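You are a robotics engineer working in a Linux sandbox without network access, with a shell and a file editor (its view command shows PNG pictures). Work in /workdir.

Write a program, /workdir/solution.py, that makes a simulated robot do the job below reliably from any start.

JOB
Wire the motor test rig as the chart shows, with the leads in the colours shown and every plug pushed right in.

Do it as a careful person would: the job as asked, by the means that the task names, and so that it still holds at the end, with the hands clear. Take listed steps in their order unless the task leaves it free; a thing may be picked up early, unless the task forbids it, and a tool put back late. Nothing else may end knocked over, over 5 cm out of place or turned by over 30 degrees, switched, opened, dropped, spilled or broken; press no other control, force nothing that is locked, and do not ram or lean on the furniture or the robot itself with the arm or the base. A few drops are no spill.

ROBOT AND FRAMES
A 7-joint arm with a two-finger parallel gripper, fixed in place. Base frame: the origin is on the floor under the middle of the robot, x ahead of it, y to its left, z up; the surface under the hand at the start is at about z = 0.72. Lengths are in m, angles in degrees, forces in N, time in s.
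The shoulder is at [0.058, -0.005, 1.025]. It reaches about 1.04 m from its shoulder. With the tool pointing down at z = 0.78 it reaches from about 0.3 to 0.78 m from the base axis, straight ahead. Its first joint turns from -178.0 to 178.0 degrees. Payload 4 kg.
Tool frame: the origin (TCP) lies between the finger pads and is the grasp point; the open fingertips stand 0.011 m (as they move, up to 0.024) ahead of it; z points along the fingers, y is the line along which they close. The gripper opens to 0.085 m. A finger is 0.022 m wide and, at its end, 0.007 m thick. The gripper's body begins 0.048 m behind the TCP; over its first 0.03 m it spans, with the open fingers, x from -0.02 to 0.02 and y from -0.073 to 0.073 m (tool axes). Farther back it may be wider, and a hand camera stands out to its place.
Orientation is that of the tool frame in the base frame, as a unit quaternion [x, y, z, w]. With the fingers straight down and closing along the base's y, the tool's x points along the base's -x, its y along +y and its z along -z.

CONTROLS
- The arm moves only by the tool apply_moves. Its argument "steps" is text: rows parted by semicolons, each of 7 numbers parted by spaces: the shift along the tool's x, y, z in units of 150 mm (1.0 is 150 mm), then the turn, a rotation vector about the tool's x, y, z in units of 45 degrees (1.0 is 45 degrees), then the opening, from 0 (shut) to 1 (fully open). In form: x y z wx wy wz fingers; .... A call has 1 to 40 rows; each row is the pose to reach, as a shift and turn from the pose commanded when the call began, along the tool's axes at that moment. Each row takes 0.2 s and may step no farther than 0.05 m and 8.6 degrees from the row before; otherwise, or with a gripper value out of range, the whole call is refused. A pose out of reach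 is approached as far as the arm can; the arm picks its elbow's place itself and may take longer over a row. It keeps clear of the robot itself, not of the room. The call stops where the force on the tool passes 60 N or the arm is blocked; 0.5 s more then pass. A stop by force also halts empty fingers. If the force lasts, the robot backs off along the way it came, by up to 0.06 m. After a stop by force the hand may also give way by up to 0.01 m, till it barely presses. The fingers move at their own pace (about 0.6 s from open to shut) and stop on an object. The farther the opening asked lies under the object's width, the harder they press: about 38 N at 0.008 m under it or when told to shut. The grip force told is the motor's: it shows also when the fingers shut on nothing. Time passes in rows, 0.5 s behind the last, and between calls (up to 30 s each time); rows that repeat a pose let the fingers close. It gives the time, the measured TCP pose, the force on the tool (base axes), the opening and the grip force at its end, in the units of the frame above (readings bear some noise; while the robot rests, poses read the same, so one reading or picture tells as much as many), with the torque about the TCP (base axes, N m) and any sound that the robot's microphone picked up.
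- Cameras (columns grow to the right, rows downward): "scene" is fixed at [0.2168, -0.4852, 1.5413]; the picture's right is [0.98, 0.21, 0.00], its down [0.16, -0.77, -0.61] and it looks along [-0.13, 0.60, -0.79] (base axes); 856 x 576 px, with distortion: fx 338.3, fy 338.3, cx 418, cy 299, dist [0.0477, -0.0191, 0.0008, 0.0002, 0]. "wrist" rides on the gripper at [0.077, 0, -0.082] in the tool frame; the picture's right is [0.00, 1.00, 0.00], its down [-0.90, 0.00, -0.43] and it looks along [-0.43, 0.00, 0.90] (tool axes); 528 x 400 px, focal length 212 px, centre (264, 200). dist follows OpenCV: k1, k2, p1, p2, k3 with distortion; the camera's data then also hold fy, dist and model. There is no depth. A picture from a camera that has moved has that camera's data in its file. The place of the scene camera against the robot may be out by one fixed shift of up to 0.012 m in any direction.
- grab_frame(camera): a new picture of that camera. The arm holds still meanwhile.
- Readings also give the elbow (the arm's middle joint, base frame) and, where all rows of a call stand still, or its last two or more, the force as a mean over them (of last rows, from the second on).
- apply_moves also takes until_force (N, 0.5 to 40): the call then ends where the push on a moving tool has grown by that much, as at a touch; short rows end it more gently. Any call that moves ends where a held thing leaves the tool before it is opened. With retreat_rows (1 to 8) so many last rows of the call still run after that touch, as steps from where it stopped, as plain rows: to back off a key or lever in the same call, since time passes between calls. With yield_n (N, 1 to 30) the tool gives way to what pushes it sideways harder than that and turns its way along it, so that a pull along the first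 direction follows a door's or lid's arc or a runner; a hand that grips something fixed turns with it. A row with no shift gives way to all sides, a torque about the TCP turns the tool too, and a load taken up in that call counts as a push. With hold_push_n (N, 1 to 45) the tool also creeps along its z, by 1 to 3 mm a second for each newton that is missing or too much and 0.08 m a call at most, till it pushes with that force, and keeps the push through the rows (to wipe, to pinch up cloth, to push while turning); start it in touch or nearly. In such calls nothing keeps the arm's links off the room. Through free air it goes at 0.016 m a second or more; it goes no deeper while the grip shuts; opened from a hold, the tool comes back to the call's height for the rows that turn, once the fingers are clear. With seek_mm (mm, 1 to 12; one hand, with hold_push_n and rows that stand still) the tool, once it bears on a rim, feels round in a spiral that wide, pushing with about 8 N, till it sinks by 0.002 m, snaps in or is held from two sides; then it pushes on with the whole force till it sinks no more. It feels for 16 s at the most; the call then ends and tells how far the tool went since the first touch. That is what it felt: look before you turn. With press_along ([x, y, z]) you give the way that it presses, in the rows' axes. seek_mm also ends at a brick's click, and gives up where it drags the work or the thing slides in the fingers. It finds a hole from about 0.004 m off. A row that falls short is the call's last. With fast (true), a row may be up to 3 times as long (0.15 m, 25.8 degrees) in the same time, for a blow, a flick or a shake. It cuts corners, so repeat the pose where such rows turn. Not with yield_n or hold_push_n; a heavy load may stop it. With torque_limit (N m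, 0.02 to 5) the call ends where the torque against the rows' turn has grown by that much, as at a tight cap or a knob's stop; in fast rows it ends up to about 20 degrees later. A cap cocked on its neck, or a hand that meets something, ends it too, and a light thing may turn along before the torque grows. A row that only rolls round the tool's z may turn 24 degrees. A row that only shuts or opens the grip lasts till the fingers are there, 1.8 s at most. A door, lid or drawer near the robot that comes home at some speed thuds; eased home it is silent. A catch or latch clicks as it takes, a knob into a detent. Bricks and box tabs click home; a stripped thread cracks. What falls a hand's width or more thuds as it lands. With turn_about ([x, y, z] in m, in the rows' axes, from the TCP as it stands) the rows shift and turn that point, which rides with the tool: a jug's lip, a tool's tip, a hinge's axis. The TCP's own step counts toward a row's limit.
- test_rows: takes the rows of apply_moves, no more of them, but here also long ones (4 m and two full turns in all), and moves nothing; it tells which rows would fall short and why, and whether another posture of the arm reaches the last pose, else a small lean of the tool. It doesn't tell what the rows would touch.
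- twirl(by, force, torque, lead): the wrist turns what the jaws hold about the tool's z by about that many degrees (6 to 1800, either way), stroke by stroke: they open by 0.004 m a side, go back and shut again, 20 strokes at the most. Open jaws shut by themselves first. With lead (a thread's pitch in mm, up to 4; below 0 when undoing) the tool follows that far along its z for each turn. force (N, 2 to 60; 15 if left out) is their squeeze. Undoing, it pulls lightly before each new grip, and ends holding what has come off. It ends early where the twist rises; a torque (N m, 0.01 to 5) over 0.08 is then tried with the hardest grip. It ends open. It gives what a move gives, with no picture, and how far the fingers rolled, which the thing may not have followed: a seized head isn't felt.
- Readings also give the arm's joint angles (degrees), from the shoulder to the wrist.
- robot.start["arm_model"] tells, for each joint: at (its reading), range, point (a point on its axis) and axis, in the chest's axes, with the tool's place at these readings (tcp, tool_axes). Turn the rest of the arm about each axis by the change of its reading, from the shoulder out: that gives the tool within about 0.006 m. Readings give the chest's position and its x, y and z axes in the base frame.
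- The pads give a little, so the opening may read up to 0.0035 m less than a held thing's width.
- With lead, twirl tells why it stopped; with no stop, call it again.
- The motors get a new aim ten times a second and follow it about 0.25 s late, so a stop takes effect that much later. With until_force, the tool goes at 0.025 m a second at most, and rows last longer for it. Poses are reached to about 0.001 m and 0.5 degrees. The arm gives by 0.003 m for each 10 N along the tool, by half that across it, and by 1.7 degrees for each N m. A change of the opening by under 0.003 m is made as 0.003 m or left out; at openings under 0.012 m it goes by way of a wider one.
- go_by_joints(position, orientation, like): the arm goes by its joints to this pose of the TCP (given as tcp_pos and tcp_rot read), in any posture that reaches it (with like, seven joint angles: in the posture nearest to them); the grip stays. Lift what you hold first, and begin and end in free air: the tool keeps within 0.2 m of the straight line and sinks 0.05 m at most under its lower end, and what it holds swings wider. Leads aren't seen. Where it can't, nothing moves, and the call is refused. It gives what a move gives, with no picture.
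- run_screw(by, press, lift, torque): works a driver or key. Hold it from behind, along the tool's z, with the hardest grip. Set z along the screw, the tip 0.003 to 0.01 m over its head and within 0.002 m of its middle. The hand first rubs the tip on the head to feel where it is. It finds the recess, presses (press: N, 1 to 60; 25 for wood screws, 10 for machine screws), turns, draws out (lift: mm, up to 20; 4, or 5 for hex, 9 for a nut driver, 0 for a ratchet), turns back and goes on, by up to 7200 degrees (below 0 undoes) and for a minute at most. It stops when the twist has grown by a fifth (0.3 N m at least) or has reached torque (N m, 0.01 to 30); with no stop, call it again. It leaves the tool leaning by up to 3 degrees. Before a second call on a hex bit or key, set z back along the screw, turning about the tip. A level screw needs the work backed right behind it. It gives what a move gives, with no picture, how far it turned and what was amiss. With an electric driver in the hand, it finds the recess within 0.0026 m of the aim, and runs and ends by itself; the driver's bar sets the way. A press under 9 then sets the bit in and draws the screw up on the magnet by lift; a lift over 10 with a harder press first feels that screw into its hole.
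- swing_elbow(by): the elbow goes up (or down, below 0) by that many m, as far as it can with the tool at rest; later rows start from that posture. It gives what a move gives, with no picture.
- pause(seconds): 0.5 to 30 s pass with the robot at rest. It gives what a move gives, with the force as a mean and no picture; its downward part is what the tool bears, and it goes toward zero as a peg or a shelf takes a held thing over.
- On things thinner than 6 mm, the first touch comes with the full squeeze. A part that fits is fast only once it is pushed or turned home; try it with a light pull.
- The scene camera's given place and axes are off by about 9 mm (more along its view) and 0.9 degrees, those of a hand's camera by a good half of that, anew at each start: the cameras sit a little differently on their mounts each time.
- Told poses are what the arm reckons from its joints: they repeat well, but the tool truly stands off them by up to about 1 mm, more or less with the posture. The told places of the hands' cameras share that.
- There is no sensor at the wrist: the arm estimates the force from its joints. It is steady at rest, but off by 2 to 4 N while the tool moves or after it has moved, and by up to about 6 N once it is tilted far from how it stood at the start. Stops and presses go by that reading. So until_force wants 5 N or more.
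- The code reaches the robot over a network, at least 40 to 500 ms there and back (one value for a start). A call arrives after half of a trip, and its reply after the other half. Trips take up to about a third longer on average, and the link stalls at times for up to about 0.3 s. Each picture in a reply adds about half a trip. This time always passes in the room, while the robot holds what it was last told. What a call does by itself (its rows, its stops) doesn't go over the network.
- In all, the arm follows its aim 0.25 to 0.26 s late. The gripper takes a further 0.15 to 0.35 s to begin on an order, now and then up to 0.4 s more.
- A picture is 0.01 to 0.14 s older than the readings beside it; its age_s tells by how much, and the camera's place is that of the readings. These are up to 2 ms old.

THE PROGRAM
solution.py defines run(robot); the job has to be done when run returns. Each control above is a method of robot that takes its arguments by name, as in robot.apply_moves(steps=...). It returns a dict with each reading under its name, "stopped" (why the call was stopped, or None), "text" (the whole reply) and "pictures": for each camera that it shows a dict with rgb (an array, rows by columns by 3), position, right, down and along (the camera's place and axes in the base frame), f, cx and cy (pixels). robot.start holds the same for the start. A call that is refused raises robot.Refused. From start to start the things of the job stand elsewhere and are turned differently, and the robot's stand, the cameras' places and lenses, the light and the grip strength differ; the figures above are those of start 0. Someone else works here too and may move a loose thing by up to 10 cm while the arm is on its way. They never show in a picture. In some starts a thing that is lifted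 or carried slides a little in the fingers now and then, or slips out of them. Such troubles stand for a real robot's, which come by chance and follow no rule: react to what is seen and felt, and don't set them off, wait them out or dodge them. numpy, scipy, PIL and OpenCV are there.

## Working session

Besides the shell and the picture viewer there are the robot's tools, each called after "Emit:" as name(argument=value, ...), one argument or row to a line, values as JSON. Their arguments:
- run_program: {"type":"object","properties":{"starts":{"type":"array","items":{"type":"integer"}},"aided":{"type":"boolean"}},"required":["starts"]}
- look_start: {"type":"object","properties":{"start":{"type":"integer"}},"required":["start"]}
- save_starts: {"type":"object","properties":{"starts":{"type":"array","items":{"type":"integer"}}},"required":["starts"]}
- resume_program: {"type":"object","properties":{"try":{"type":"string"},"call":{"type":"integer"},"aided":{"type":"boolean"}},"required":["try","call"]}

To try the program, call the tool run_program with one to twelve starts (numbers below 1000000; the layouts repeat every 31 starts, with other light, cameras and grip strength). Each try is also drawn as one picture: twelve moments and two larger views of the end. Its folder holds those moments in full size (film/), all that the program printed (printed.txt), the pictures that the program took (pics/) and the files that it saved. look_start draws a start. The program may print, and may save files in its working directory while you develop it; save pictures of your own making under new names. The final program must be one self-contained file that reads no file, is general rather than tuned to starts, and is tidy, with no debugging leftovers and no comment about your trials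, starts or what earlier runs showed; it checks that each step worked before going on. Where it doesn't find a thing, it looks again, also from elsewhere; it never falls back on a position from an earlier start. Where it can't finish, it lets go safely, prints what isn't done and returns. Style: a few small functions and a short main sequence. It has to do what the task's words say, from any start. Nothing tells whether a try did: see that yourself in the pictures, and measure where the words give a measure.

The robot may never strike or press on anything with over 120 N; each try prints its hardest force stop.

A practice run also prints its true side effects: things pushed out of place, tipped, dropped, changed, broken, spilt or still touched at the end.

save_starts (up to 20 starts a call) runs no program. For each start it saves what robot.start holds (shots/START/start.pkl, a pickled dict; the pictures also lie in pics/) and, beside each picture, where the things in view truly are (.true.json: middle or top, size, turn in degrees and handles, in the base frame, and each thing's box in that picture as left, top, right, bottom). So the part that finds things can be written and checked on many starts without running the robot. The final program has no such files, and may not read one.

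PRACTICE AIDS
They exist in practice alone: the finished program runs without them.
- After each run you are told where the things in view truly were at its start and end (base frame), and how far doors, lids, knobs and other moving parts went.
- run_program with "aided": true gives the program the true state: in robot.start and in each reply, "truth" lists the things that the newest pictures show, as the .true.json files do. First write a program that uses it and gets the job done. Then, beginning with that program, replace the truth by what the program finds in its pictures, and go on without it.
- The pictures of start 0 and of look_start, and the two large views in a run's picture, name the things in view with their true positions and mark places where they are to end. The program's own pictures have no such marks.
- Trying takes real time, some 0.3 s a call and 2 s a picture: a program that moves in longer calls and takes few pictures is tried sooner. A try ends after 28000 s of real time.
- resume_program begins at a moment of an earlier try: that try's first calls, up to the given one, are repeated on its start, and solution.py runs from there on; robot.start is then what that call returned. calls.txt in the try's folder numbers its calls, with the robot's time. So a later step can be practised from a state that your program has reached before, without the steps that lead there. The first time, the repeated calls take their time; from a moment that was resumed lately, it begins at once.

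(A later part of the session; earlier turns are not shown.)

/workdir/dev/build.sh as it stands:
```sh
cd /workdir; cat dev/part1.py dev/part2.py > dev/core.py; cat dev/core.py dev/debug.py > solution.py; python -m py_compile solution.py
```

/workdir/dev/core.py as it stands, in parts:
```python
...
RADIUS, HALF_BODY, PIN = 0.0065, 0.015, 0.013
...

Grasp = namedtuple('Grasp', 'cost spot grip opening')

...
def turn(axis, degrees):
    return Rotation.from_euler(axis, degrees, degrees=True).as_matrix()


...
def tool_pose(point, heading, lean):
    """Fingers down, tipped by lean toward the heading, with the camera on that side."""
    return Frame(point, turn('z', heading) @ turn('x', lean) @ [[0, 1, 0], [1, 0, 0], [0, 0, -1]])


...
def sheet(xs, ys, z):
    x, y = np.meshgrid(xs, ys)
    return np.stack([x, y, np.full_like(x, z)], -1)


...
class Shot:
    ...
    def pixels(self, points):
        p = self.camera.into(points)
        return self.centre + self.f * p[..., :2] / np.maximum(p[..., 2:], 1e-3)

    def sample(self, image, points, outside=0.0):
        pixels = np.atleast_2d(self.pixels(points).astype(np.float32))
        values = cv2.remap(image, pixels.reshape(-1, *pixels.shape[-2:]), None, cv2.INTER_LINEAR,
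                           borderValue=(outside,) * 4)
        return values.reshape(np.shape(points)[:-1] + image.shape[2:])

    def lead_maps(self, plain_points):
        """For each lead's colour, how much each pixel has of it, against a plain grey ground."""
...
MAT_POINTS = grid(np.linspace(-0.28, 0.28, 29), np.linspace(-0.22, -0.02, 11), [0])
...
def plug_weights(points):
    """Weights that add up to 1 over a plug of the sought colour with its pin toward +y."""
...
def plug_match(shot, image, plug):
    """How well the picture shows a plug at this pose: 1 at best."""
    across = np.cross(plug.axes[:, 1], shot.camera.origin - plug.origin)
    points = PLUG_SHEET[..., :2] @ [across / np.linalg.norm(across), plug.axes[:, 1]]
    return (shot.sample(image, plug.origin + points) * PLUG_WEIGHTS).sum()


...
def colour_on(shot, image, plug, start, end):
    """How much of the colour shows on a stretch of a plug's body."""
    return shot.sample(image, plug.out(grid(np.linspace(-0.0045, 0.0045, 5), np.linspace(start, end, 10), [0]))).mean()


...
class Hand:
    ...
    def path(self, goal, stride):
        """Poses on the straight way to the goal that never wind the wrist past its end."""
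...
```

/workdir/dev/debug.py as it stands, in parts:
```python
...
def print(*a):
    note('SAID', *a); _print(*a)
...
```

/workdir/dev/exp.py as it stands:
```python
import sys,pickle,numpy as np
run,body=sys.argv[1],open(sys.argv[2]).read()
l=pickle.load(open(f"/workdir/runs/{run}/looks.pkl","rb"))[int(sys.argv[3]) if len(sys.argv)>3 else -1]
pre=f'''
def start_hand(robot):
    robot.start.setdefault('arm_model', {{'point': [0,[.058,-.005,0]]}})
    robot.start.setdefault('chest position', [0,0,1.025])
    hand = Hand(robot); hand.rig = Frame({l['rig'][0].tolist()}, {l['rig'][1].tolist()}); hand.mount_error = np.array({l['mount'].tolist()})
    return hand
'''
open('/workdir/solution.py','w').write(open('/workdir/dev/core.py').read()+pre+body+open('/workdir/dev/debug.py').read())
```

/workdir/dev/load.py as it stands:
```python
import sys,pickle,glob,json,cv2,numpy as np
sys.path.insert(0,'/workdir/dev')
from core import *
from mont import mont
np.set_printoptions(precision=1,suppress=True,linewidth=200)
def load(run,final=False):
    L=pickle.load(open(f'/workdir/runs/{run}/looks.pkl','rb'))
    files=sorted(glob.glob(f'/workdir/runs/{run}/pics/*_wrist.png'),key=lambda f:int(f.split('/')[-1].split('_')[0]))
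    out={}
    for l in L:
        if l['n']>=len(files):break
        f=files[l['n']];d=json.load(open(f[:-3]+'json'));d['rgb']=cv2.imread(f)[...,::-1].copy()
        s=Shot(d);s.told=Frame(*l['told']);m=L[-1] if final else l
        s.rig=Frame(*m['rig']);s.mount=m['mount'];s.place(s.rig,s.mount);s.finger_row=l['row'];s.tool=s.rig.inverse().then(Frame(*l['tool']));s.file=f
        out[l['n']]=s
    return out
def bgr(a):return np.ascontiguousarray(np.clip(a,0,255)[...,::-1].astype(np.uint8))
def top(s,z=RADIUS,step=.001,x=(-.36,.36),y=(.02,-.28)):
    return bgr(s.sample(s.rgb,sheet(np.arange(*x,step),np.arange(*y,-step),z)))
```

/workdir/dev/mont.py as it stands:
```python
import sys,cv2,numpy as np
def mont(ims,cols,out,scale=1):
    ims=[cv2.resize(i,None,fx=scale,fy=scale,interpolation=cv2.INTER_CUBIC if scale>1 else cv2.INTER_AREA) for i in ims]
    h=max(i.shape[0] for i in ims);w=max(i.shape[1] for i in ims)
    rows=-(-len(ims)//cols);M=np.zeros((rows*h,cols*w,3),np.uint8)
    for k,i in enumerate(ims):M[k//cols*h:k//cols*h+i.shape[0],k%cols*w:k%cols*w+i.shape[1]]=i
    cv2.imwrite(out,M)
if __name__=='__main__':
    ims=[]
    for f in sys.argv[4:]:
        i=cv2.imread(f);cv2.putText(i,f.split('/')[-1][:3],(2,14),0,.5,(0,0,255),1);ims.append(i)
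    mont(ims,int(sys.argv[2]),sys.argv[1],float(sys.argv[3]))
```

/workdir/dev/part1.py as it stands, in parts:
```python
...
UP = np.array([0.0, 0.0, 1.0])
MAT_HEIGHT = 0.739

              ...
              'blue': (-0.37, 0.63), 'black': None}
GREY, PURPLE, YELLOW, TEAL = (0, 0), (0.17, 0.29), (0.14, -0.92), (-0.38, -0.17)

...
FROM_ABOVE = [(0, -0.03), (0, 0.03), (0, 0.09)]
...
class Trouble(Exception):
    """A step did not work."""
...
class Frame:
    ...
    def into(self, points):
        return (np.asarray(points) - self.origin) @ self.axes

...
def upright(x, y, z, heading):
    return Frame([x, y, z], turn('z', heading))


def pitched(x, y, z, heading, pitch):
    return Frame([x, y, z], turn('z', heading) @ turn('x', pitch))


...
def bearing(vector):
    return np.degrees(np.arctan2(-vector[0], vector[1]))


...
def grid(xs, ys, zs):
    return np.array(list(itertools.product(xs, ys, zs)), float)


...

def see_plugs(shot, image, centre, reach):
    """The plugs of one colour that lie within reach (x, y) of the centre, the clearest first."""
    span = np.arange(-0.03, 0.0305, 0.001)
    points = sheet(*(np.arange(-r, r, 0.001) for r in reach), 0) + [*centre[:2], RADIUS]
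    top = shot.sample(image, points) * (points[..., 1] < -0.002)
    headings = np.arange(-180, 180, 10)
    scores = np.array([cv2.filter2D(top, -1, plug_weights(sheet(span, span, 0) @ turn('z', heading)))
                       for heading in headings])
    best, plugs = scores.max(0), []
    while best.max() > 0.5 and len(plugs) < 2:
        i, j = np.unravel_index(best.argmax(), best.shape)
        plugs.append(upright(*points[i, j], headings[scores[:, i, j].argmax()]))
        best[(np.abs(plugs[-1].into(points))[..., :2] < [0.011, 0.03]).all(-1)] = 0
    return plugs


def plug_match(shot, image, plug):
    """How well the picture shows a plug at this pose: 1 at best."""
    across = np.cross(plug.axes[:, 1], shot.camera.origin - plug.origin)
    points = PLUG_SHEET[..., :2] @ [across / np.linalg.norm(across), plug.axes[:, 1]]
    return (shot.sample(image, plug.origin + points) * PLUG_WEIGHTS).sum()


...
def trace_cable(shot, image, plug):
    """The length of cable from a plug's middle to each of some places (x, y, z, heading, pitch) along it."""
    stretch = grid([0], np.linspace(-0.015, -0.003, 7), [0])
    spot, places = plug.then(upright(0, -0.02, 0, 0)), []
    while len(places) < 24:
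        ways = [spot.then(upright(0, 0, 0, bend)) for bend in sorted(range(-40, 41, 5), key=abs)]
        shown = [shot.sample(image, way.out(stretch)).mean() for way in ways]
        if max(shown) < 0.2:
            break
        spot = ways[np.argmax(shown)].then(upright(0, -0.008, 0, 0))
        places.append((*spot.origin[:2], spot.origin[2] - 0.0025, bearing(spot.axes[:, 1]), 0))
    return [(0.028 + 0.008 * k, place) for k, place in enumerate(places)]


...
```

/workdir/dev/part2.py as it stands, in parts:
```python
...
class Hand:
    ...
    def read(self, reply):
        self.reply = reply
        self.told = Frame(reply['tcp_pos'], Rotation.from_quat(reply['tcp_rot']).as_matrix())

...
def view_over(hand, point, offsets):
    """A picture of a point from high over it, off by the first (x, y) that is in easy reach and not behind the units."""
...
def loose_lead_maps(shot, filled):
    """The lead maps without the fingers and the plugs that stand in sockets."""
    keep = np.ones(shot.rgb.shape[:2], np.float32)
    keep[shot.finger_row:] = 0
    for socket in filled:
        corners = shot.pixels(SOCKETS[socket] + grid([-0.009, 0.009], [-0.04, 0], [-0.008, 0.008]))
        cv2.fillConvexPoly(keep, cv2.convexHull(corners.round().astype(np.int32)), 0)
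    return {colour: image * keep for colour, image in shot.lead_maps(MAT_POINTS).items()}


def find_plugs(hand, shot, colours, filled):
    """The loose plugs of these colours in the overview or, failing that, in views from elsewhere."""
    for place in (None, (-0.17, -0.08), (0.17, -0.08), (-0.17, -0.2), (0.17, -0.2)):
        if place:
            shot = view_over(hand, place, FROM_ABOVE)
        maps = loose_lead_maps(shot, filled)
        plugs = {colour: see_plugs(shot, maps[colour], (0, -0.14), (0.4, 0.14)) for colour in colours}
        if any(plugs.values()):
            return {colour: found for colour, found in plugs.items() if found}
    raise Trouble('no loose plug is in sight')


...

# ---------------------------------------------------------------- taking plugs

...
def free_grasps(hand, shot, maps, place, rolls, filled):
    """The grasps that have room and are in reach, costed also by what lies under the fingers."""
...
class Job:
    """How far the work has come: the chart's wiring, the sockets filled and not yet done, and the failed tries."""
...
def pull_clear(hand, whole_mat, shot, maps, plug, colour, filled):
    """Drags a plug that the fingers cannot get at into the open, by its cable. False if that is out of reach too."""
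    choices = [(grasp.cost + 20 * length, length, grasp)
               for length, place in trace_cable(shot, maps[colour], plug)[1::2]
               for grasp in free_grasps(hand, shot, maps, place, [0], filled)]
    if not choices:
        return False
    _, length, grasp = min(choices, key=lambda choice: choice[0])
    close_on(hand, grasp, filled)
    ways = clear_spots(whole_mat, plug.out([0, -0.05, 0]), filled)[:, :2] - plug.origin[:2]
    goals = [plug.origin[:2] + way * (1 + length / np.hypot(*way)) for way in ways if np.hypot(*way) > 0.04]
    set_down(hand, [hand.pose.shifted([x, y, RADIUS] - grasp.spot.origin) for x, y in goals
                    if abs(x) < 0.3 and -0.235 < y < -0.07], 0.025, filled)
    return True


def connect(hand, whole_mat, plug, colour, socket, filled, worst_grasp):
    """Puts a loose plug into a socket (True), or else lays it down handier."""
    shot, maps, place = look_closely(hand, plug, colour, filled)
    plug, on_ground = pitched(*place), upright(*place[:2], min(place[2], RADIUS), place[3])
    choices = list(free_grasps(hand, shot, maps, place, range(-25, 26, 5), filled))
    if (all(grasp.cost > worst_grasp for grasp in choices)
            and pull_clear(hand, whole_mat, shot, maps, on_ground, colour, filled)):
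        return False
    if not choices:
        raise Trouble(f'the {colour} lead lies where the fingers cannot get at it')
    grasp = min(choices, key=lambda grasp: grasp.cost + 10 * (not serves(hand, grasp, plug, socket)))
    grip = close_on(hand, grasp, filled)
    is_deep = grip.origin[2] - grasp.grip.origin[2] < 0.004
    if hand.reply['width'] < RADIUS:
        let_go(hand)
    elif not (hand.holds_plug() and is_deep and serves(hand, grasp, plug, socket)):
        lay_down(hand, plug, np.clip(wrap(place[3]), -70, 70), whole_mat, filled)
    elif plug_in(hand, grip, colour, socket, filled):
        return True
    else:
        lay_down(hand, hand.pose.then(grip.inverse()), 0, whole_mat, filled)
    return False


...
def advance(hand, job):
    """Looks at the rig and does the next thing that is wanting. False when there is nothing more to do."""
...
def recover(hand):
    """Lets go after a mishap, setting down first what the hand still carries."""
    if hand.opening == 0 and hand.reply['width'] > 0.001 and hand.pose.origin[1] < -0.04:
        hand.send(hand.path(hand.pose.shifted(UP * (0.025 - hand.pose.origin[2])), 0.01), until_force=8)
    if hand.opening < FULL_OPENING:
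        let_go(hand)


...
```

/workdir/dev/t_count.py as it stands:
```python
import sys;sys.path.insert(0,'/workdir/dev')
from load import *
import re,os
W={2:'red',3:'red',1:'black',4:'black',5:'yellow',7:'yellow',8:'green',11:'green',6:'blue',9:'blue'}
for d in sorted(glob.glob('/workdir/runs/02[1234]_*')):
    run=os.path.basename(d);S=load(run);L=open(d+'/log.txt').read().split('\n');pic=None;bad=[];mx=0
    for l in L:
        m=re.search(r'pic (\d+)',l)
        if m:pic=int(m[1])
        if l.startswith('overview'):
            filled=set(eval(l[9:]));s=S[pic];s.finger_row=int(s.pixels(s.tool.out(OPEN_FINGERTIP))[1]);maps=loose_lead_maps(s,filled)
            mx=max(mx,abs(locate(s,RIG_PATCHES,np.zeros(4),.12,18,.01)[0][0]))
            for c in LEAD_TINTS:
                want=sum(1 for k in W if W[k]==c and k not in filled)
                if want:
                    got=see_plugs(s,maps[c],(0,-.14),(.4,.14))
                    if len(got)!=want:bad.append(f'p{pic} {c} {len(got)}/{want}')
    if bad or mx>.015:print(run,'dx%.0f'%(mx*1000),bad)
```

```bash
cd /workdir && cat > dev/t_occ.py <<'EOF'
import sys;sys.path.insert(0,'/workdir/dev')
from load import *
def bridged(maps,k):
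    out={}
    for colour,image in maps.items():
        others=cv2.dilate(np.max([m for c,m in maps.items() if c!=colour],0),np.ones((3,3)))
        out[colour]=np.maximum(image,np.minimum(others,cv2.morphologyEx(image,cv2.MORPH_CLOSE,np.ones((k,k)))))
    return out
def best(s,m,c):
    span=np.arange(-0.03,0.0305,0.001);P=sheet(np.arange(-.06,.06,.001),np.arange(-.06,.06,.001),0)+[*c,RADIUS];t=s.sample(m,P)
    sc=np.array([cv2.filter2D(t,-1,plug_weights(sheet(span,span,0)@turn('z',h))) for h in range(-180,180,10)])[:,45:75,45:75]
    return '%.2f h%d'%(sc.max(),np.unravel_index(sc.argmax(),sc.shape)[0]*10-180)
ims=[]
for run,n,c in [('023_start7',59,(.085,-.172)),('023_start7',84,(.081,-.17)),('023_start7',92,(.081,-.17)),('023_start7',93,(.081,-.17)),('023_start7',94,(.081,-.17)),('021_start17',33,(.095,-.155)),('021_start17',44,(.10,-.174)),('021_start17',45,(.105,-.174))]:
    s=load(run)[n];maps=s.lead_maps(MAT_POINTS)
    print(run,n,best(s,maps['black'],c),[best(s,bridged(maps,k)['black'],c) for k in (5,7,9)])
    P=sheet(np.arange(-.05,.05,.0006),np.arange(.04,-.04,-.0006),0)+[*c,RADIUS]
    g=lambda m:cv2.cvtColor((s.sample(m,P)*255).astype(np.uint8),cv2.COLOR_GRAY2BGR)
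    ims.append(np.vstack([bgr(s.sample(s.rgb,P)),g(maps['black']),g(bridged(maps,7)['black'])]))
mont(ims,8,'/workdir/v/c.png')
EOF
python dev/t_occ.py
```

```text
023_start7 59 0.29 h80 ['0.29 h80', '0.31 h80', '0.33 h80']
023_start7 84 0.43 h-70 ['0.43 h-70', '0.46 h-70', '0.50 h-70']
023_start7 92 0.41 h-70 ['0.42 h-70', '0.46 h-70', '0.49 h-70']
023_start7 93 0.60 h-80 ['0.60 h-80', '0.66 h-80', '0.70 h-80']
023_start7 94 0.50 h-70 ['0.50 h-70', '0.52 h-70', '0.58 h-70']
021_start17 33 0.58 h70 ['0.58 h50', '0.68 h50', '0.67 h50']
021_start17 44 0.52 h-140 ['0.61 h80', '0.65 h-90', '0.65 h-90']
021_start17 45 0.53 h-80 ['0.52 h-140', '0.58 h-140', '0.62 h-70']
```

View /workdir/v/c.png

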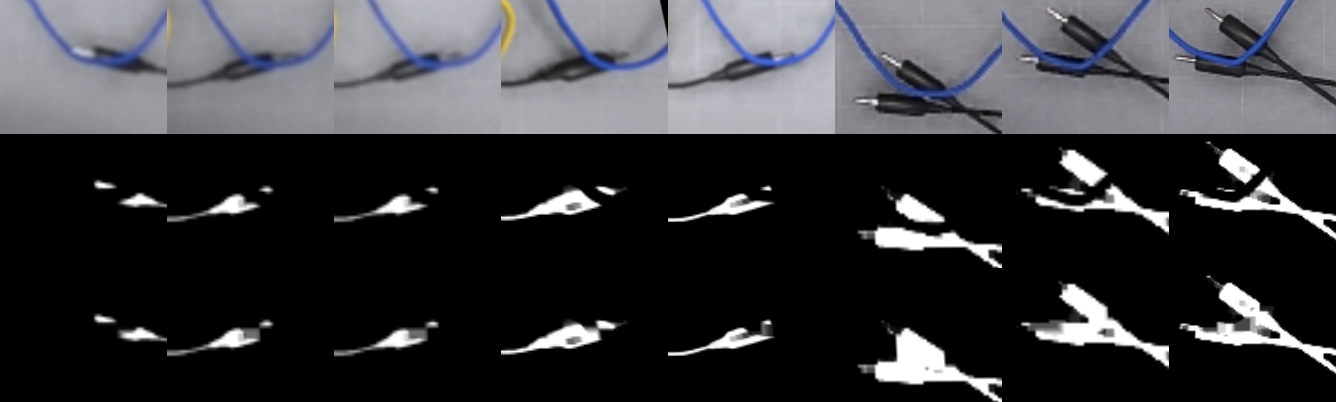

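```bash
cd /workdir && python - <<'EOF'
p=open('dev/part1.py').read()
p=p.replace("def see_plugs(shot, image, centre, reach):","def see_plugs(shot, image, centre, reach, least_match):").replace("while best.max() > 0.5 and","while best.max() > least_match and")
p=p.replace("GREY, PURPLE, YELLOW, TEAL =","CLEAR_PLUG, COVERED_PLUG, HIDDEN = 0.5, 0.27, 0.3\nGREY, PURPLE, YELLOW, TEAL =")
open('dev/part1.py','w').write(p)
s=open('dev/part2.py').read()
s=s.replace('''    """The lead maps without the fingers and the plugs that stand in sockets."""''','''    """The lead maps with a middling value over the fingers and the plugs that stand in sockets."""''')
s=s.replace("{colour: image * keep for colour","{colour: image * keep + HIDDEN * (1 - keep) for colour")
a=s.index('def find_plugs');b=s.index('# ---------------------------------------------------------------- taking plugs')
s=s[:a]+'''def find_plugs(hand, whole_mat, colours, filled):
    """The loose plugs of these colours in the overview; failing that, from elsewhere, or half covered."""
    places = [(-0.17, -0.08), (0.17, -0.08), (-0.17, -0.2), (0.17, -0.2)]
    for least_match, place in itertools.product((CLEAR_PLUG, COVERED_PLUG), [None] + places):
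        shot = view_over(hand, place, FROM_ABOVE) if place else whole_mat
        maps = loose_lead_maps(shot, filled)
        plugs = {colour: see_plugs(shot, maps[colour], (0, -0.15), (0.4, 0.15), least_match) for colour in colours}
        if any(plugs.values()):
            return {colour: found for colour, found in plugs.items() if found}
    raise Trouble('no loose plug is in sight')


def look_closely(hand, plug, colour, filled):
    """Follows a plug if it has been moved. Gives a view from above, its rough frame and, if clear, its exact place."""
    for _ in range(3):
        was = plug.origin
        shot = view_over(hand, was, FROM_ABOVE)
        maps = loose_lead_maps(shot, filled)
        plugs = (see_plugs(shot, maps[colour], was, (0.13, 0.13), CLEAR_PLUG)
                 or see_plugs(shot, maps[colour], was, (0.04, 0.04), COVERED_PLUG))
        if not plugs:
            break
        plug = min(plugs, key=lambda p: np.linalg.norm(p.origin - was))
        if np.linalg.norm(plug.origin - was) < 0.025:
            across = np.copysign(1, plug.into([0, -0.3, 0])[0]) * plug.axes[:2, 0]
            offset = (shot.camera.origin - plug.origin)[:2]
            beside = view_over(hand, plug.origin, [offset + way * across for way in (0.12, -0.12, 0.08, -0.08)])
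            views = [(shot, maps[colour]), (beside, loose_lead_maps(beside, filled)[colour])]
            return shot, maps, plug, fit_plug(views, plug)
    raise Trouble(f'the {colour} plug is no longer where it was')


'''+s[b:]
s=s.replace('''    shot, maps, place = look_closely(hand, plug, colour, filled)
    plug, on_ground = pitched(*place), upright(*place[:2], min(place[2], RADIUS), place[3])
    choices = list(free_grasps(hand, shot, maps, place, range(-25, 26, 5), filled))
    if (all(grasp.cost > worst_grasp for grasp in choices)
            and pull_clear(hand, whole_mat, shot, maps, on_ground, colour, filled)):
        return False
''','''    shot, maps, plug, place = look_closely(hand, plug, colour, filled)
    choices = []
    if place is not None:
        plug, choices = pitched(*place), list(free_grasps(hand, shot, maps, place, range(-25, 26, 5), filled))
    if (all(grasp.cost > worst_grasp for grasp in choices)
            and pull_clear(hand, whole_mat, shot, maps, plug, colour, filled)):
        return False
''')
s=s.replace('''    choices = [(grasp.cost + 20 * length, length, grasp)''','''    plug = upright(*plug.origin[:2], min(plug.origin[2], RADIUS), bearing(plug.axes[:, 1]))
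    choices = [(grasp.cost + 20 * length, length, grasp)''')
open('dev/part2.py','w').write(s)
EOF
sh dev/build.sh; sed -i 's/(0,-.14),(.4,.14))/(0,-.15),(.4,.15),.5)/' dev/t_count.py; python dev/t_count.py
cat > dev/x3.py <<'EOF'
CLEAR_PLUG = 0.66
_f = fit_plug; _k = [1]
def fit_plug(*a):
    if _k: _k.pop(); return None
    return _f(*a)
def run(robot):
    hand = start_hand(robot); hand.knows_rig = True; job = Job()
    job.wiring = {2:'red',3:'red',1:'black',4:'black',5:'yellow',7:'yellow',8:'green',11:'green',6:'blue',9:'blue'}
    job.filled = set(job.wiring) - {4}
    for _ in range(7):
        try:
            if not advance(hand, job): break
        except Trouble as t:
            print(t); recover(hand)
    print(job.not_done)
EOF
python dev/exp.py 023_start7 dev/x3.py 91; ls runs | tail -3; sed -n '549,553p' runs/023_start7/calls.txt | cut -c1-100
```

```text
022_start4 dx17 []
023_start7 dx11 ['p59 black 1/2', 'p62 black 1/2', 'p66 black 1/2', 'p69 black 1/2', 'p73 black 1/2', 'p76 black 1/2', 'p80 black 1/2', 'p92 black 0/1']
024_start13 dx16 []
024_start16
024_start18
024_start8
549 1083.4 s apply_moves
550 1084.7 s pause
551 1085.0 s grab_frame
552 1087.5 s apply_moves
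553 1088.8 s pause
```

Emit:
resume_program(
  try="023_start7",
  call=551,
)

```text
start 7: the program ran to its end; ended at 1386 s after 175 calls; force stops 0; side effects: none; picture: runs/025_start7/film.png
truly, at the start (base frame, m): red test lead middle [0.368, 0.274, 0.742]; red plug middle [0.436, 0.18, 0.746], turned 46.0 degrees; red plug middle [0.465, 0.21, 0.746], turned 46.0 degrees; black test lead middle [0.596, -0.049, 0.742]; black plug middle [0.499, 0.016, 0.746], turned 46.0 degrees; black plug middle [0.528, 0.046, 0.746], turned 46.0 degrees; yellow test lead middle [0.316, 0.221, 0.742]; yellow plug middle [0.384, 0.127, 0.746], turned 46.0 degrees; yellow plug middle [0.414, 0.157, 0.746], turned 46.0 degrees; green test lead middle [0.419, 0.328, 0.742]; green plug middle [0.487, 0.233, 0.746], turned 46.0 degrees; green plug middle [0.516, 0.263, 0.746], turned 46.0 degrees; blue test lead middle [0.647, 0.005, 0.742]; blue plug middle [0.55, 0.069, 0.746], turned 46.0 degrees; blue plug middle [0.579, 0.1, 0.746], turned 46.0 degrees; test rig board middle [0.544, 0.177, 0.787], turned -44.0 degrees
truly, at the end (base frame, m): red test lead middle [0.407, 0.288, 0.756]; red plug middle [0.511, 0.309, 0.776], turned 137.0 degrees; red plug middle [0.462, 0.358, 0.776], turned 136.0 degrees; black test lead middle [0.433, 0.208, 0.751]; black plug middle [0.433, 0.386, 0.776], turned -47.0 degrees; black plug middle [0.547, 0.053, 0.746], turned -118.0 degrees; yellow test lead middle [0.537, 0.142, 0.759]; yellow plug middle [0.563, 0.247, 0.775], turned 146.0 degrees; yellow plug middle [0.651, 0.176, 0.776], turned 136.0 degrees; green test lead middle [0.658, 0.016, 0.756]; green plug middle [0.786, 0.037, 0.775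], turned 142.0 degrees; green plug middle [0.682, 0.145, 0.776], turned 137.0 degrees; blue test lead middle [0.595, 0.087, 0.762]; blue plug middle [0.598, 0.226, 0.776], turned -43.0 degrees; blue plug middle [0.732, 0.097, 0.776], turned 135.0 degrees; test rig board middle [0.544, 0.178, 0.787], turned -44.0 degrees
the fingers closed on nothing
the arm does not reach a pose
the fingers closed on nothing
the black plug is no longer where it was
the fingers closed on nothing
the fingers closed on nothing
the fingers closed on nothing
{4}
```

```bash
cd /workdir && ls runs | tail -2; python dev/brief.py 025 | cut -c1-260
```

```text
024_start8
025_start7
== 025_start7

p1#3 n9 black 4 |None |PULL |h-160 r0 l15 o33 $9.9 |SAID the fingers closed on nothing
p7#30 n9 black 4 [-164 -297 104 -60 44][0.42, 0.63] |h-70 r0 l20 o29 $5.3 |SAID the arm does not reach a pose |J
p13#54 n9 black 4 |None |PULL |h120 r0 l25 o29 $7.3 |SAID the fingers closed on nothing
p19#79 n9 black 4 |SAID the black plug is no longer where it was
p26#100 n9 black 4 |None |PULL |h-160 r0 l15 o33 $9.9 |SAID the fingers closed on nothing
p32#126 n9 black 4 |None |PULL |h-160 r0 l15 o33 $9.9 |SAID the fingers closed on nothing
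p38#153 n9 black 4 |None |PULL |h-160 r0 l15 o33 $9.9 |SAID the fingers closed on nothing |SAID {4}
```

```bash
cd /workdir && grep -v pause runs/025_start7/log.txt | sed 's/ q \[[^]]*\]//; s/ apply//; s/  */ /g' | cut -c1-90 | sed -n '3,24p'; python - <<'EOF'
import sys;sys.path.insert(0,'/workdir/dev')
from load import *
S=load('025_start7');ims=[]
for n in (1,2,3,4,5,6):
    s=S[n];maps=loose_lead_maps(s,set(range(1,12))-{4,10});i=bgr(s.rgb)
    for p in see_plugs(s,maps['black'],(0,-.15),(.4,.15),.27):
        a,b=s.pixels(p.out([[0,-.015,0],[0,.028,0]])).astype(int);cv2.arrowedLine(i,tuple(a),tuple(b),(255,0,255),1,tipLength=.3)
        cv2.putText(i,'%.2f'%plug_match(s,maps['black'],p),tuple(a+[0,16]),0,.45,(0,0,255),1)
    ims.append(i[:290])
mont(ims,3,'/workdir/v/c.png')
EOF
```

```text
overview [1, 2, 3, 5, 6, 7, 8, 9, 11]
 #4 t1091.6 [-169.4 -162.9 149.1] h0.2 l15.8 r0 F [ 1.2 -0.4 -1. ] w85.3 
 #6 pic 2 
 #7 t1096.5 [ 170.4 -162. 149.6] h-0.1 l15.5 r-0 F [ 0.6 -0.7 -0.8] w85.3 
 #9 pic 3 
 #10 t1101.7 [-170.6 -282.3 199.8] h-0.1 l15.7 r0 F [ 1.2 -1.5 0.4] w85.3 
 #12 pic 4 
next_step black 4
 #13 t1105.1 [-154.6 -334.8 207.8] h0.2 l8.3 r0 F [ 1. -0.9 -0.3] w85.3 
 #15 pic 5 
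 #16 t1108.8 [ -35.6 -336.4 158.9] h0.2 l7.3 r0 F [0.6 0.3 0.2] w85.3 
 #18 pic 6 
fit_plug None
PULL
plan_grasp h-160 r0 l15 o33 $9.9
 #19 t1117.8 [-171.2 -336. 139. ] h-152.4 l15.0 r0 F [0.6 0.6 0.8] w34.1 
 #20 t1118.8 [-178.2 -338.3 136.3] h-160.1 l14.9 r0 F [ 1.9 -0.7 0.9] w34.1 
 #21 t1120.2 [-178.2 -337.7 44. ] h-160.1 l15.1 r0 F [0.5 0.1 0.5] w34.1 
 #22 t1121.8 [-178.5 -338.3 26.8] h-159.9 l14.8 r0 F [ 0.3 -0.9 -0.8] w34.1 {'until_force'
 #23 t1123.3 [-178.4 -338. 27. ] h-159.8 l14.7 r-0 F [ 0.2 -1.1 -0.8] w0.0 
SAID the fingers closed on nothing
 #24 t1125.0 [-178.4 -338. 27. ] h-159.8 l14.7 r-0 F [ 0.1 -1.1 -1. ] w23.9 
```

View /workdir/v/c.png

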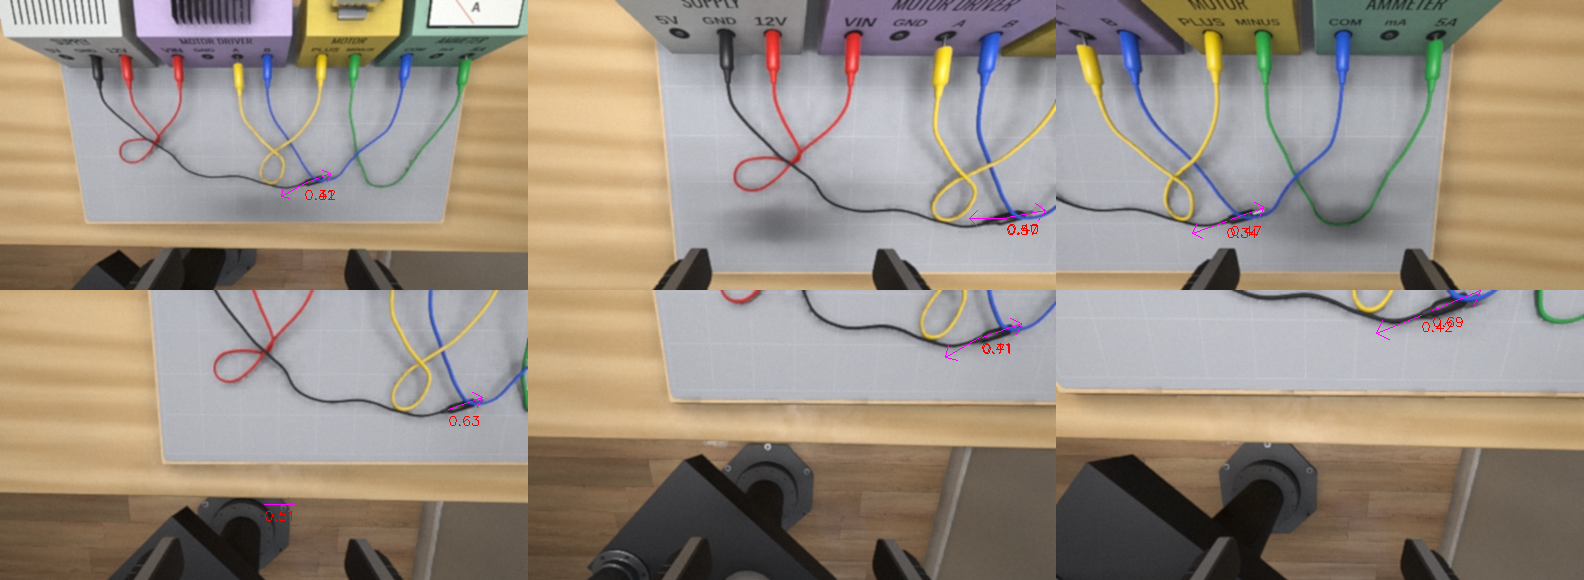

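```bash
cd /workdir && python - <<'EOF'
p=open('dev/part1.py').read()
a=p.index('def see_plugs');b=p.index('def plug_match')
p=p[:a]+'''def see_plugs(shot, image, centre, reach, least_match):
    """The plugs of one colour that lie within reach (x, y) of the centre, the clearest first."""
    span = np.arange(-0.03, 0.0305, 0.001)
    offsets = sheet(*(np.arange(-r - 0.03, r + 0.03, 0.001) for r in reach), 0)
    points = offsets + [*centre[:2], RADIUS]
    top = shot.sample(image, points) * ((-MAT_DEPTH - 0.015 < points[..., 1]) & (points[..., 1] < -0.002))
    headings = np.arange(-180, 180, 10)
    scores = np.array([cv2.filter2D(top, -1, plug_weights(sheet(span, span, 0) @ turn('z', heading)))
                       for heading in headings])
    best, plugs = scores.max(0) * (np.abs(offsets[..., :2]) < reach).all(-1), []
    while best.max() > least_match and len(plugs) < 2:
        i, j = np.unravel_index(best.argmax(), best.shape)
        plugs.append(upright(*points[i, j], headings[scores[:, i, j].argmax()]))
        best[(np.abs(plugs[-1].into(points))[..., :2] < [0.011, 0.03]).all(-1)] = 0
    return plugs


'''+p[b:]
p=p.replace("MAT_HEIGHT = 0.739","MAT_HEIGHT, MAT_DEPTH, MAT_HALF_WIDTH = 0.739, 0.245, 0.31")
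p=p.replace("    return [(0.028 + 0.008 * k, place) for k, place in enumerate(places)]","""    return [(0.028 + 0.008 * k, place) for k, place in enumerate(places)
            if abs(place[0]) < MAT_HALF_WIDTH and place[1] > -MAT_DEPTH]""")
p=p.replace("to each of some places (x, y, z, heading, pitch) along it.","to each of its places (x, y, z, heading, pitch) on the mat.")
open('dev/part1.py','w').write(p)
s=open('dev/part2.py').read()
s=s.replace("(0, -0.15), (0.4, 0.15)","(0, -0.13), (0.4, 0.13)").replace("if abs(x) < 0.3 and -0.235 < y < -0.07","if abs(x) < MAT_HALF_WIDTH - 0.01 and 0.01 - MAT_DEPTH < y < -0.07")
open('dev/part2.py','w').write(s)
EOF
sh dev/build.sh; python - <<'EOF'
import sys;sys.path.insert(0,'/workdir/dev')
from load import *
import os
out=[]
for d in sorted(glob.glob('/workdir/runs/02[1234]_*')):
    s=load(os.path.basename(d))[8 if 0 else 9];ys=np.arange(-.25,-.4,-.001);e=[]
    for x in (-.3,0.02,.3):
        v=s.sample(s.rgb,grid([x],ys,[-.019]))[:,0];ref=np.median(v[18:26]);k=np.where(v[20:]<.72*ref)[0]
        e.append(int(ys[20+k[0]]*1000) if len(k) else -400)
    out.append(max(e))
print('nearest table edge',sorted(out))
EOF
sed -i 's/(0,-.15),(.4,.15),.5)/(0,-.13),(.4,.13),.5)/' dev/t_count.py; python dev/t_count.py; python dev/exp.py 023_start7 dev/x3.py 91
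```

```text
nearest table edge [-315, -315, -304, -301, -301, -299, -296, -296, -296, -295, -295, -295, -293, -291, -287, -287, -286, -284, -283, -281]
022_start4 dx17 []
023_start7 dx11 ['p59 black 1/2', 'p62 black 1/2', 'p66 black 1/2', 'p69 black 1/2', 'p73 black 1/2', 'p76 black 1/2', 'p80 black 1/2', 'p92 black 0/1']
024_start13 dx16 []
```

Emit:
resume_program(
  try="023_start7",
  call=551,
)

```text
start 7: the program ran to its end; ended at 1365 s after 129 calls; force stops 0; side effects: none; picture: runs/026_start7/film.png
truly, at the start (base frame, m): red test lead middle [0.368, 0.274, 0.742]; red plug middle [0.436, 0.18, 0.746], turned 46.0 degrees; red plug middle [0.465, 0.21, 0.746], turned 46.0 degrees; black test lead middle [0.596, -0.049, 0.742]; black plug middle [0.499, 0.016, 0.746], turned 46.0 degrees; black plug middle [0.528, 0.046, 0.746], turned 46.0 degrees; yellow test lead middle [0.316, 0.221, 0.742]; yellow plug middle [0.384, 0.127, 0.746], turned 46.0 degrees; yellow plug middle [0.414, 0.157, 0.746], turned 46.0 degrees; green test lead middle [0.419, 0.328, 0.742]; green plug middle [0.487, 0.233, 0.746], turned 46.0 degrees; green plug middle [0.516, 0.263, 0.746], turned 46.0 degrees; blue test lead middle [0.647, 0.005, 0.742]; blue plug middle [0.55, 0.069, 0.746], turned 46.0 degrees; blue plug middle [0.579, 0.1, 0.746], turned 46.0 degrees; test rig board middle [0.544, 0.177, 0.787], turned -44.0 degrees
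truly, at the end (base frame, m): red test lead middle [0.407, 0.289, 0.756]; red plug middle [0.511, 0.309, 0.776], turned 137.0 degrees; red plug middle [0.462, 0.359, 0.776], turned 136.0 degrees; black test lead middle [0.41, 0.26, 0.758]; black plug middle [0.433, 0.387, 0.776], turned -43.0 degrees; black plug middle [0.541, 0.282, 0.776], turned -43.0 degrees; yellow test lead middle [0.537, 0.15, 0.759]; yellow plug middle [0.57, 0.255, 0.776], turned 137.0 degrees; yellow plug middle [0.651, 0.176, 0.776], turned 136.0 degrees; green test lead middle [0.661, 0.019, 0.756]; green plug middle [0.79, 0.042, 0.776], turned 141.0 degrees; green plug middle [0.683, 0.146, 0.776], turned 137.0 degrees; blue test lead middle [0.596, 0.089, 0.758]; blue plug middle [0.599, 0.227, 0.776], turned -42.0 degrees; blue plug middle [0.733, 0.098, 0.776], turned 134.0 degrees; test rig board middle [0.545, 0.178, 0.787], turned -44.0 degrees
set()
```

```bash
cd /workdir && python dev/brief.py 026 | cut -c1-260
```

```text
== 026_start7

p1#3 n9 black 4 |None |PULL |h-75 r0 l15 o24 $0.2 |dz0.7 w2.3 |J
p8#35 n9 black 4 [-21 -200 7 -71 0] |h-71 r0 l15 o24 $0.2 |dz0.9 w12.0 |seek[0 8.2 -1] 13:9.9 13:12.8* 16:13.8
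p12#61 n10 2:-1.5 3:0.5 1:-2.0 4:-2.5 5:8.0 7:-1.0 8:-1.0 11:5.0 6:-1.0 9:-1.5 |PRESS 5 |h-0 r0 l20 o24 $0.0 |dz0.5 w12.0 |seek[1 10.3 2] |level 3 13:12.0 13:13.3 16:15.6 20:18.8* 24:19.3 |PRESS 11 |h-0 r0 l20 o24 $0.0 |dz-0.2 w12.0 |seek[0 9.0 -0] 13:10.4 13:
p21#117 n10 |filled_sockets CHANGED {5, 11} 2:-1.5 3:-0.5 1:-2.5 4:-2.5 5:-1.5 7:-2.0 8:-1.5 11:-2.0 6:-2.0 9:-2.5 |SAID set()
```

```bash
cd /workdir && sh dev/build.sh && python - <<'EOF'
import ast,re
src=open('dev/core.py').read();t=ast.parse(src)
names=[n.name for n in ast.walk(t) if isinstance(n,(ast.FunctionDef,ast.ClassDef))]+[x.id for n in t.body if isinstance(n,ast.Assign) for g in n.targets for x in ast.walk(g) if isinstance(x,ast.Name)]
print('unused',[n for n in names if len(re.findall(r'\b'+n+r'\b',src))<2])
for f in ast.walk(t):
    if isinstance(f,ast.FunctionDef):
        used={x.id for x in ast.walk(f) if isinstance(x,ast.Name) and isinstance(x.ctx,ast.Load)}
        un=[a.arg for a in f.args.args if a.arg not in used and a.arg!='self']+[x.id for x in ast.walk(f) if isinstance(x,ast.Name) and isinstance(x.ctx,ast.Store) and x.id not in used and x.id!='_']
        if un or f.end_lineno-f.lineno>22:print(f.name,un,f.end_lineno-f.lineno)
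for i,l in enumerate(src.split('\n'),1):
    if len(l)>118:print(i,len(l),l.strip()[:150])
print(src.count('\n'))
EOF
sed -n '14,42p' dev/core.py
```

```text
unused ['run']
323 119 return shot.sample(image, plug.out(grid(np.linspace(-0.0045, 0.0045, 5), np.linspace(start, end, 10), [0]))).mean()
517 122 return {socket for socket, colour in wiring.items() if colour_on(shot, maps[colour], seated(socket), -0.013, 0) > 0.4}
549 121 """A picture of a point from high over it, off by the first (x, y) that is in easy reach and not behind the units."""
581 119 """Follows a plug if it has been moved. Gives a view from above, its rough frame and, if clear, its exact place."""
620 122 """The tool in the frame of a held plug: the fingertips behind its front and, at their lowest, bite under its axis."""
623 119 return tool_pose([0, HALF_BODY - 0.007 - length * s - half_width * c, length * c + half_width * s - bite], 0, lean)
630 120 corners = FINGERTIP * [1, 0, 1] + grid([0, -2 * FINGERTIP[0]], np.array([-1, 1]) * (RADIUS + FINGER_THICKNESS), [0])
931
UP = np.array([0.0, 0.0, 1.0])
MAT_HEIGHT, MAT_DEPTH, MAT_HALF_WIDTH = 0.739, 0.245, 0.31

SOCKET_NAMES = ['supply 5V', 'supply GND', 'supply 12V', 'driver VIN', 'driver GND', 'driver A',
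                'driver B', 'motor PLUS', 'motor MINUS', 'ammeter COM', 'ammeter mA', 'ammeter 5A']
SOCKETS = np.array([[x, 0, 0.037] for x in (-.2667, -.2267, -.1867, -.1168, -.0767, -.0367,
                                            .0032, .0762, .1202, .1892, .2292, .2692)])
UNITS = [((-0.295, 0, 0), (0.295, 0.07, 0.084)), ((-0.1, 0.012, 0), (-0.01, 0.07, 0.11)),
         ((0.07, 0.015, 0), (0.135, 0.07, 0.117))]
ALL_SOCKETS = set(range(len(SOCKETS)))
RADIUS, HALF_BODY, PIN = 0.0065, 0.015, 0.013
PIN_TIP = np.array([0, HALF_BODY + PIN, 0])
LEAD_TINTS = {'red': (1.0, -0.03), 'yellow': (0.14, -1.05), 'green': (-0.78, -0.6),
              'blue': (-0.37, 0.63), 'black': None}
CLEAR_PLUG, COVERED_PLUG, HIDDEN = 0.5, 0.27, 0.3
GREY, PURPLE, YELLOW, TEAL = (0, 0), (0.17, 0.29), (0.14, -0.92), (-0.38, -0.17)

FULL_OPENING, PLUG_OPENING = 0.085, 0.024
FINGERTIP, OPEN_FINGERTIP = np.array([0.011, 0, 0.024]), np.array([0.011, 0, 0.011])
FINGER_THICKNESS = 0.007
CAMERA = np.array([0.077, 0, -0.082])
OVERVIEW = (0, -0.19, 0.26)
FROM_ABOVE = [(0, -0.03), (0, 0.03), (0, 0.09)]
STAND_OFF = np.array([0, -0.095, 0.055])
PUSHES = (13, 13, 16, 20, 24)
DEEPEST_PUSH = 0.021
WORST_GRASPS = (2.5, 7, 7, 0)
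ARM_STIFFNESS = 2100
ROUNDS = 36
```

```bash
cd /workdir && python - <<'EOF'
p=open('dev/part1.py').read()
a=p.index('UP = np.array');b=p.index('Grasp = namedtuple')
p=p[:a]+'''UP = np.array([0.0, 0.0, 1.0])

# The rig (units as boxes) and a plug.
MAT_HEIGHT, MAT_DEPTH, MAT_HALF_WIDTH = 0.739, 0.245, 0.31
SOCKET_NAMES = ['supply 5V', 'supply GND', 'supply 12V', 'driver VIN', 'driver GND', 'driver A',
                'driver B', 'motor PLUS', 'motor MINUS', 'ammeter COM', 'ammeter mA', 'ammeter 5A']
SOCKETS = np.array([[x, 0, 0.037] for x in (-.2667, -.2267, -.1867, -.1168, -.0767, -.0367,
                                            .0032, .0762, .1202, .1892, .2292, .2692)])
ALL_SOCKETS = set(range(len(SOCKETS)))
UNITS = [((-0.295, 0, 0), (0.295, 0.07, 0.084)), ((-0.1, 0.012, 0), (-0.01, 0.07, 0.11)),
         ((0.07, 0.015, 0), (0.135, 0.07, 0.117))]
RADIUS, HALF_BODY, PIN = 0.0065, 0.015, 0.013
PIN_TIP = np.array([0, HALF_BODY + PIN, 0])

# Colours as tints, and how well a picture has to match a plug.
LEAD_TINTS = {'red': (1.0, -0.03), 'yellow': (0.14, -1.05), 'green': (-0.78, -0.6),
              'blue': (-0.37, 0.63), 'black': None}
GREY, PURPLE, YELLOW, TEAL = (0, 0), (0.17, 0.29), (0.14, -0.92), (-0.38, -0.17)
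CLEAR_PLUG, COVERED_PLUG = 0.5, 0.27

# The hand, in the tool's frame, and how the arm gives (N/m).
FULL_OPENING, PLUG_OPENING, FINGER_THICKNESS = 0.085, 0.024, 0.007
FINGERTIP, OPEN_FINGERTIP = np.array([0.011, 0, 0.024]), np.array([0.011, 0, 0.011])
CAMERA = np.array([0.077, 0, -0.082])
ARM_STIFFNESS = 2100

OVERVIEW = (0, -0.19, 0.26)
FROM_ABOVE = [(0, -0.03), (0, 0.03), (0, 0.09)]
STAND_OFF = np.array([0, -0.095, 0.055])
PUSHES = (13, 13, 16, 20, 24)  # N, one after another till the plug snaps in
DEEPEST_PUSH = 0.021  # farther on, it is the board that gives
WORST_GRASPS = (2.5, 7, 7, 0)  # from miss to miss: the cost above which a plug is first dragged clear
ROUNDS = 36

'''+p[b:]
p=p.replace('''    return shot.sample(image, plug.out(grid(np.linspace(-0.0045, 0.0045, 5), np.linspace(start, end, 10), [0]))).mean()''','''    stretch = grid(np.linspace(-0.0045, 0.0045, 5), np.linspace(start, end, 10), [0])
    return shot.sample(image, plug.out(stretch)).mean()''')
open('dev/part1.py','w').write(p)
s=open('dev/part2.py').read()
s=s.replace("image * keep + HIDDEN * (1 - keep)","image * keep + 0.3 * (1 - keep)")
s=s.replace("    return {socket for socket, colour in wiring.items() if colour_on(","    return {socket for socket, colour in wiring.items()\n            if colour_on(")
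s=s.replace("A picture of a point from high over it, off by the first (x, y) that is in easy reach and not behind the units.","A picture from over a point, off by the first (x, y) that is in easy reach and not behind the units.")
s=s.replace("Follows a plug if it has been moved. Gives a view from above, its rough frame and, if clear, its exact place.","Follows a plug that has moved. Gives a view from above, its rough frame and, if clear, its exact place.")
s=s.replace("The tool in the frame of a held plug: the fingertips behind its front and, at their lowest, bite under its axis.","The tool in a held plug's frame: the fingertips behind its front and at most bite under its axis.")
s=s.replace("    return tool_pose([0, HALF_BODY - 0.007 - length * s - half_width * c, length * c + half_width * s - bite], 0, lean)","    ahead, below = length * s + half_width * c, length * c + half_width * s\n    return tool_pose([0, HALF_BODY - 0.007 - ahead, below - bite], 0, lean)")
s=s.replace("    corners = FINGERTIP * [1, 0, 1] + grid([0, -2 * FINGERTIP[0]], np.array([-1, 1]) * (RADIUS + FINGER_THICKNESS), [0])","    corners = grid([-1, 1], [-1, 1], [1]) * (FINGERTIP + [0, RADIUS + FINGER_THICKNESS, 0])")
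open('dev/part2.py','w').write(s)
EOF
sh dev/build.sh; cp dev/core.py solution.py; python -m py_compile solution.py && awk 'length>118' solution.py | wc -l; md5sum solution.py; cp solution.py dev/final_a.py
```

```text
0
ef951444a7f601179440a999abeb86ad  solution.py
```

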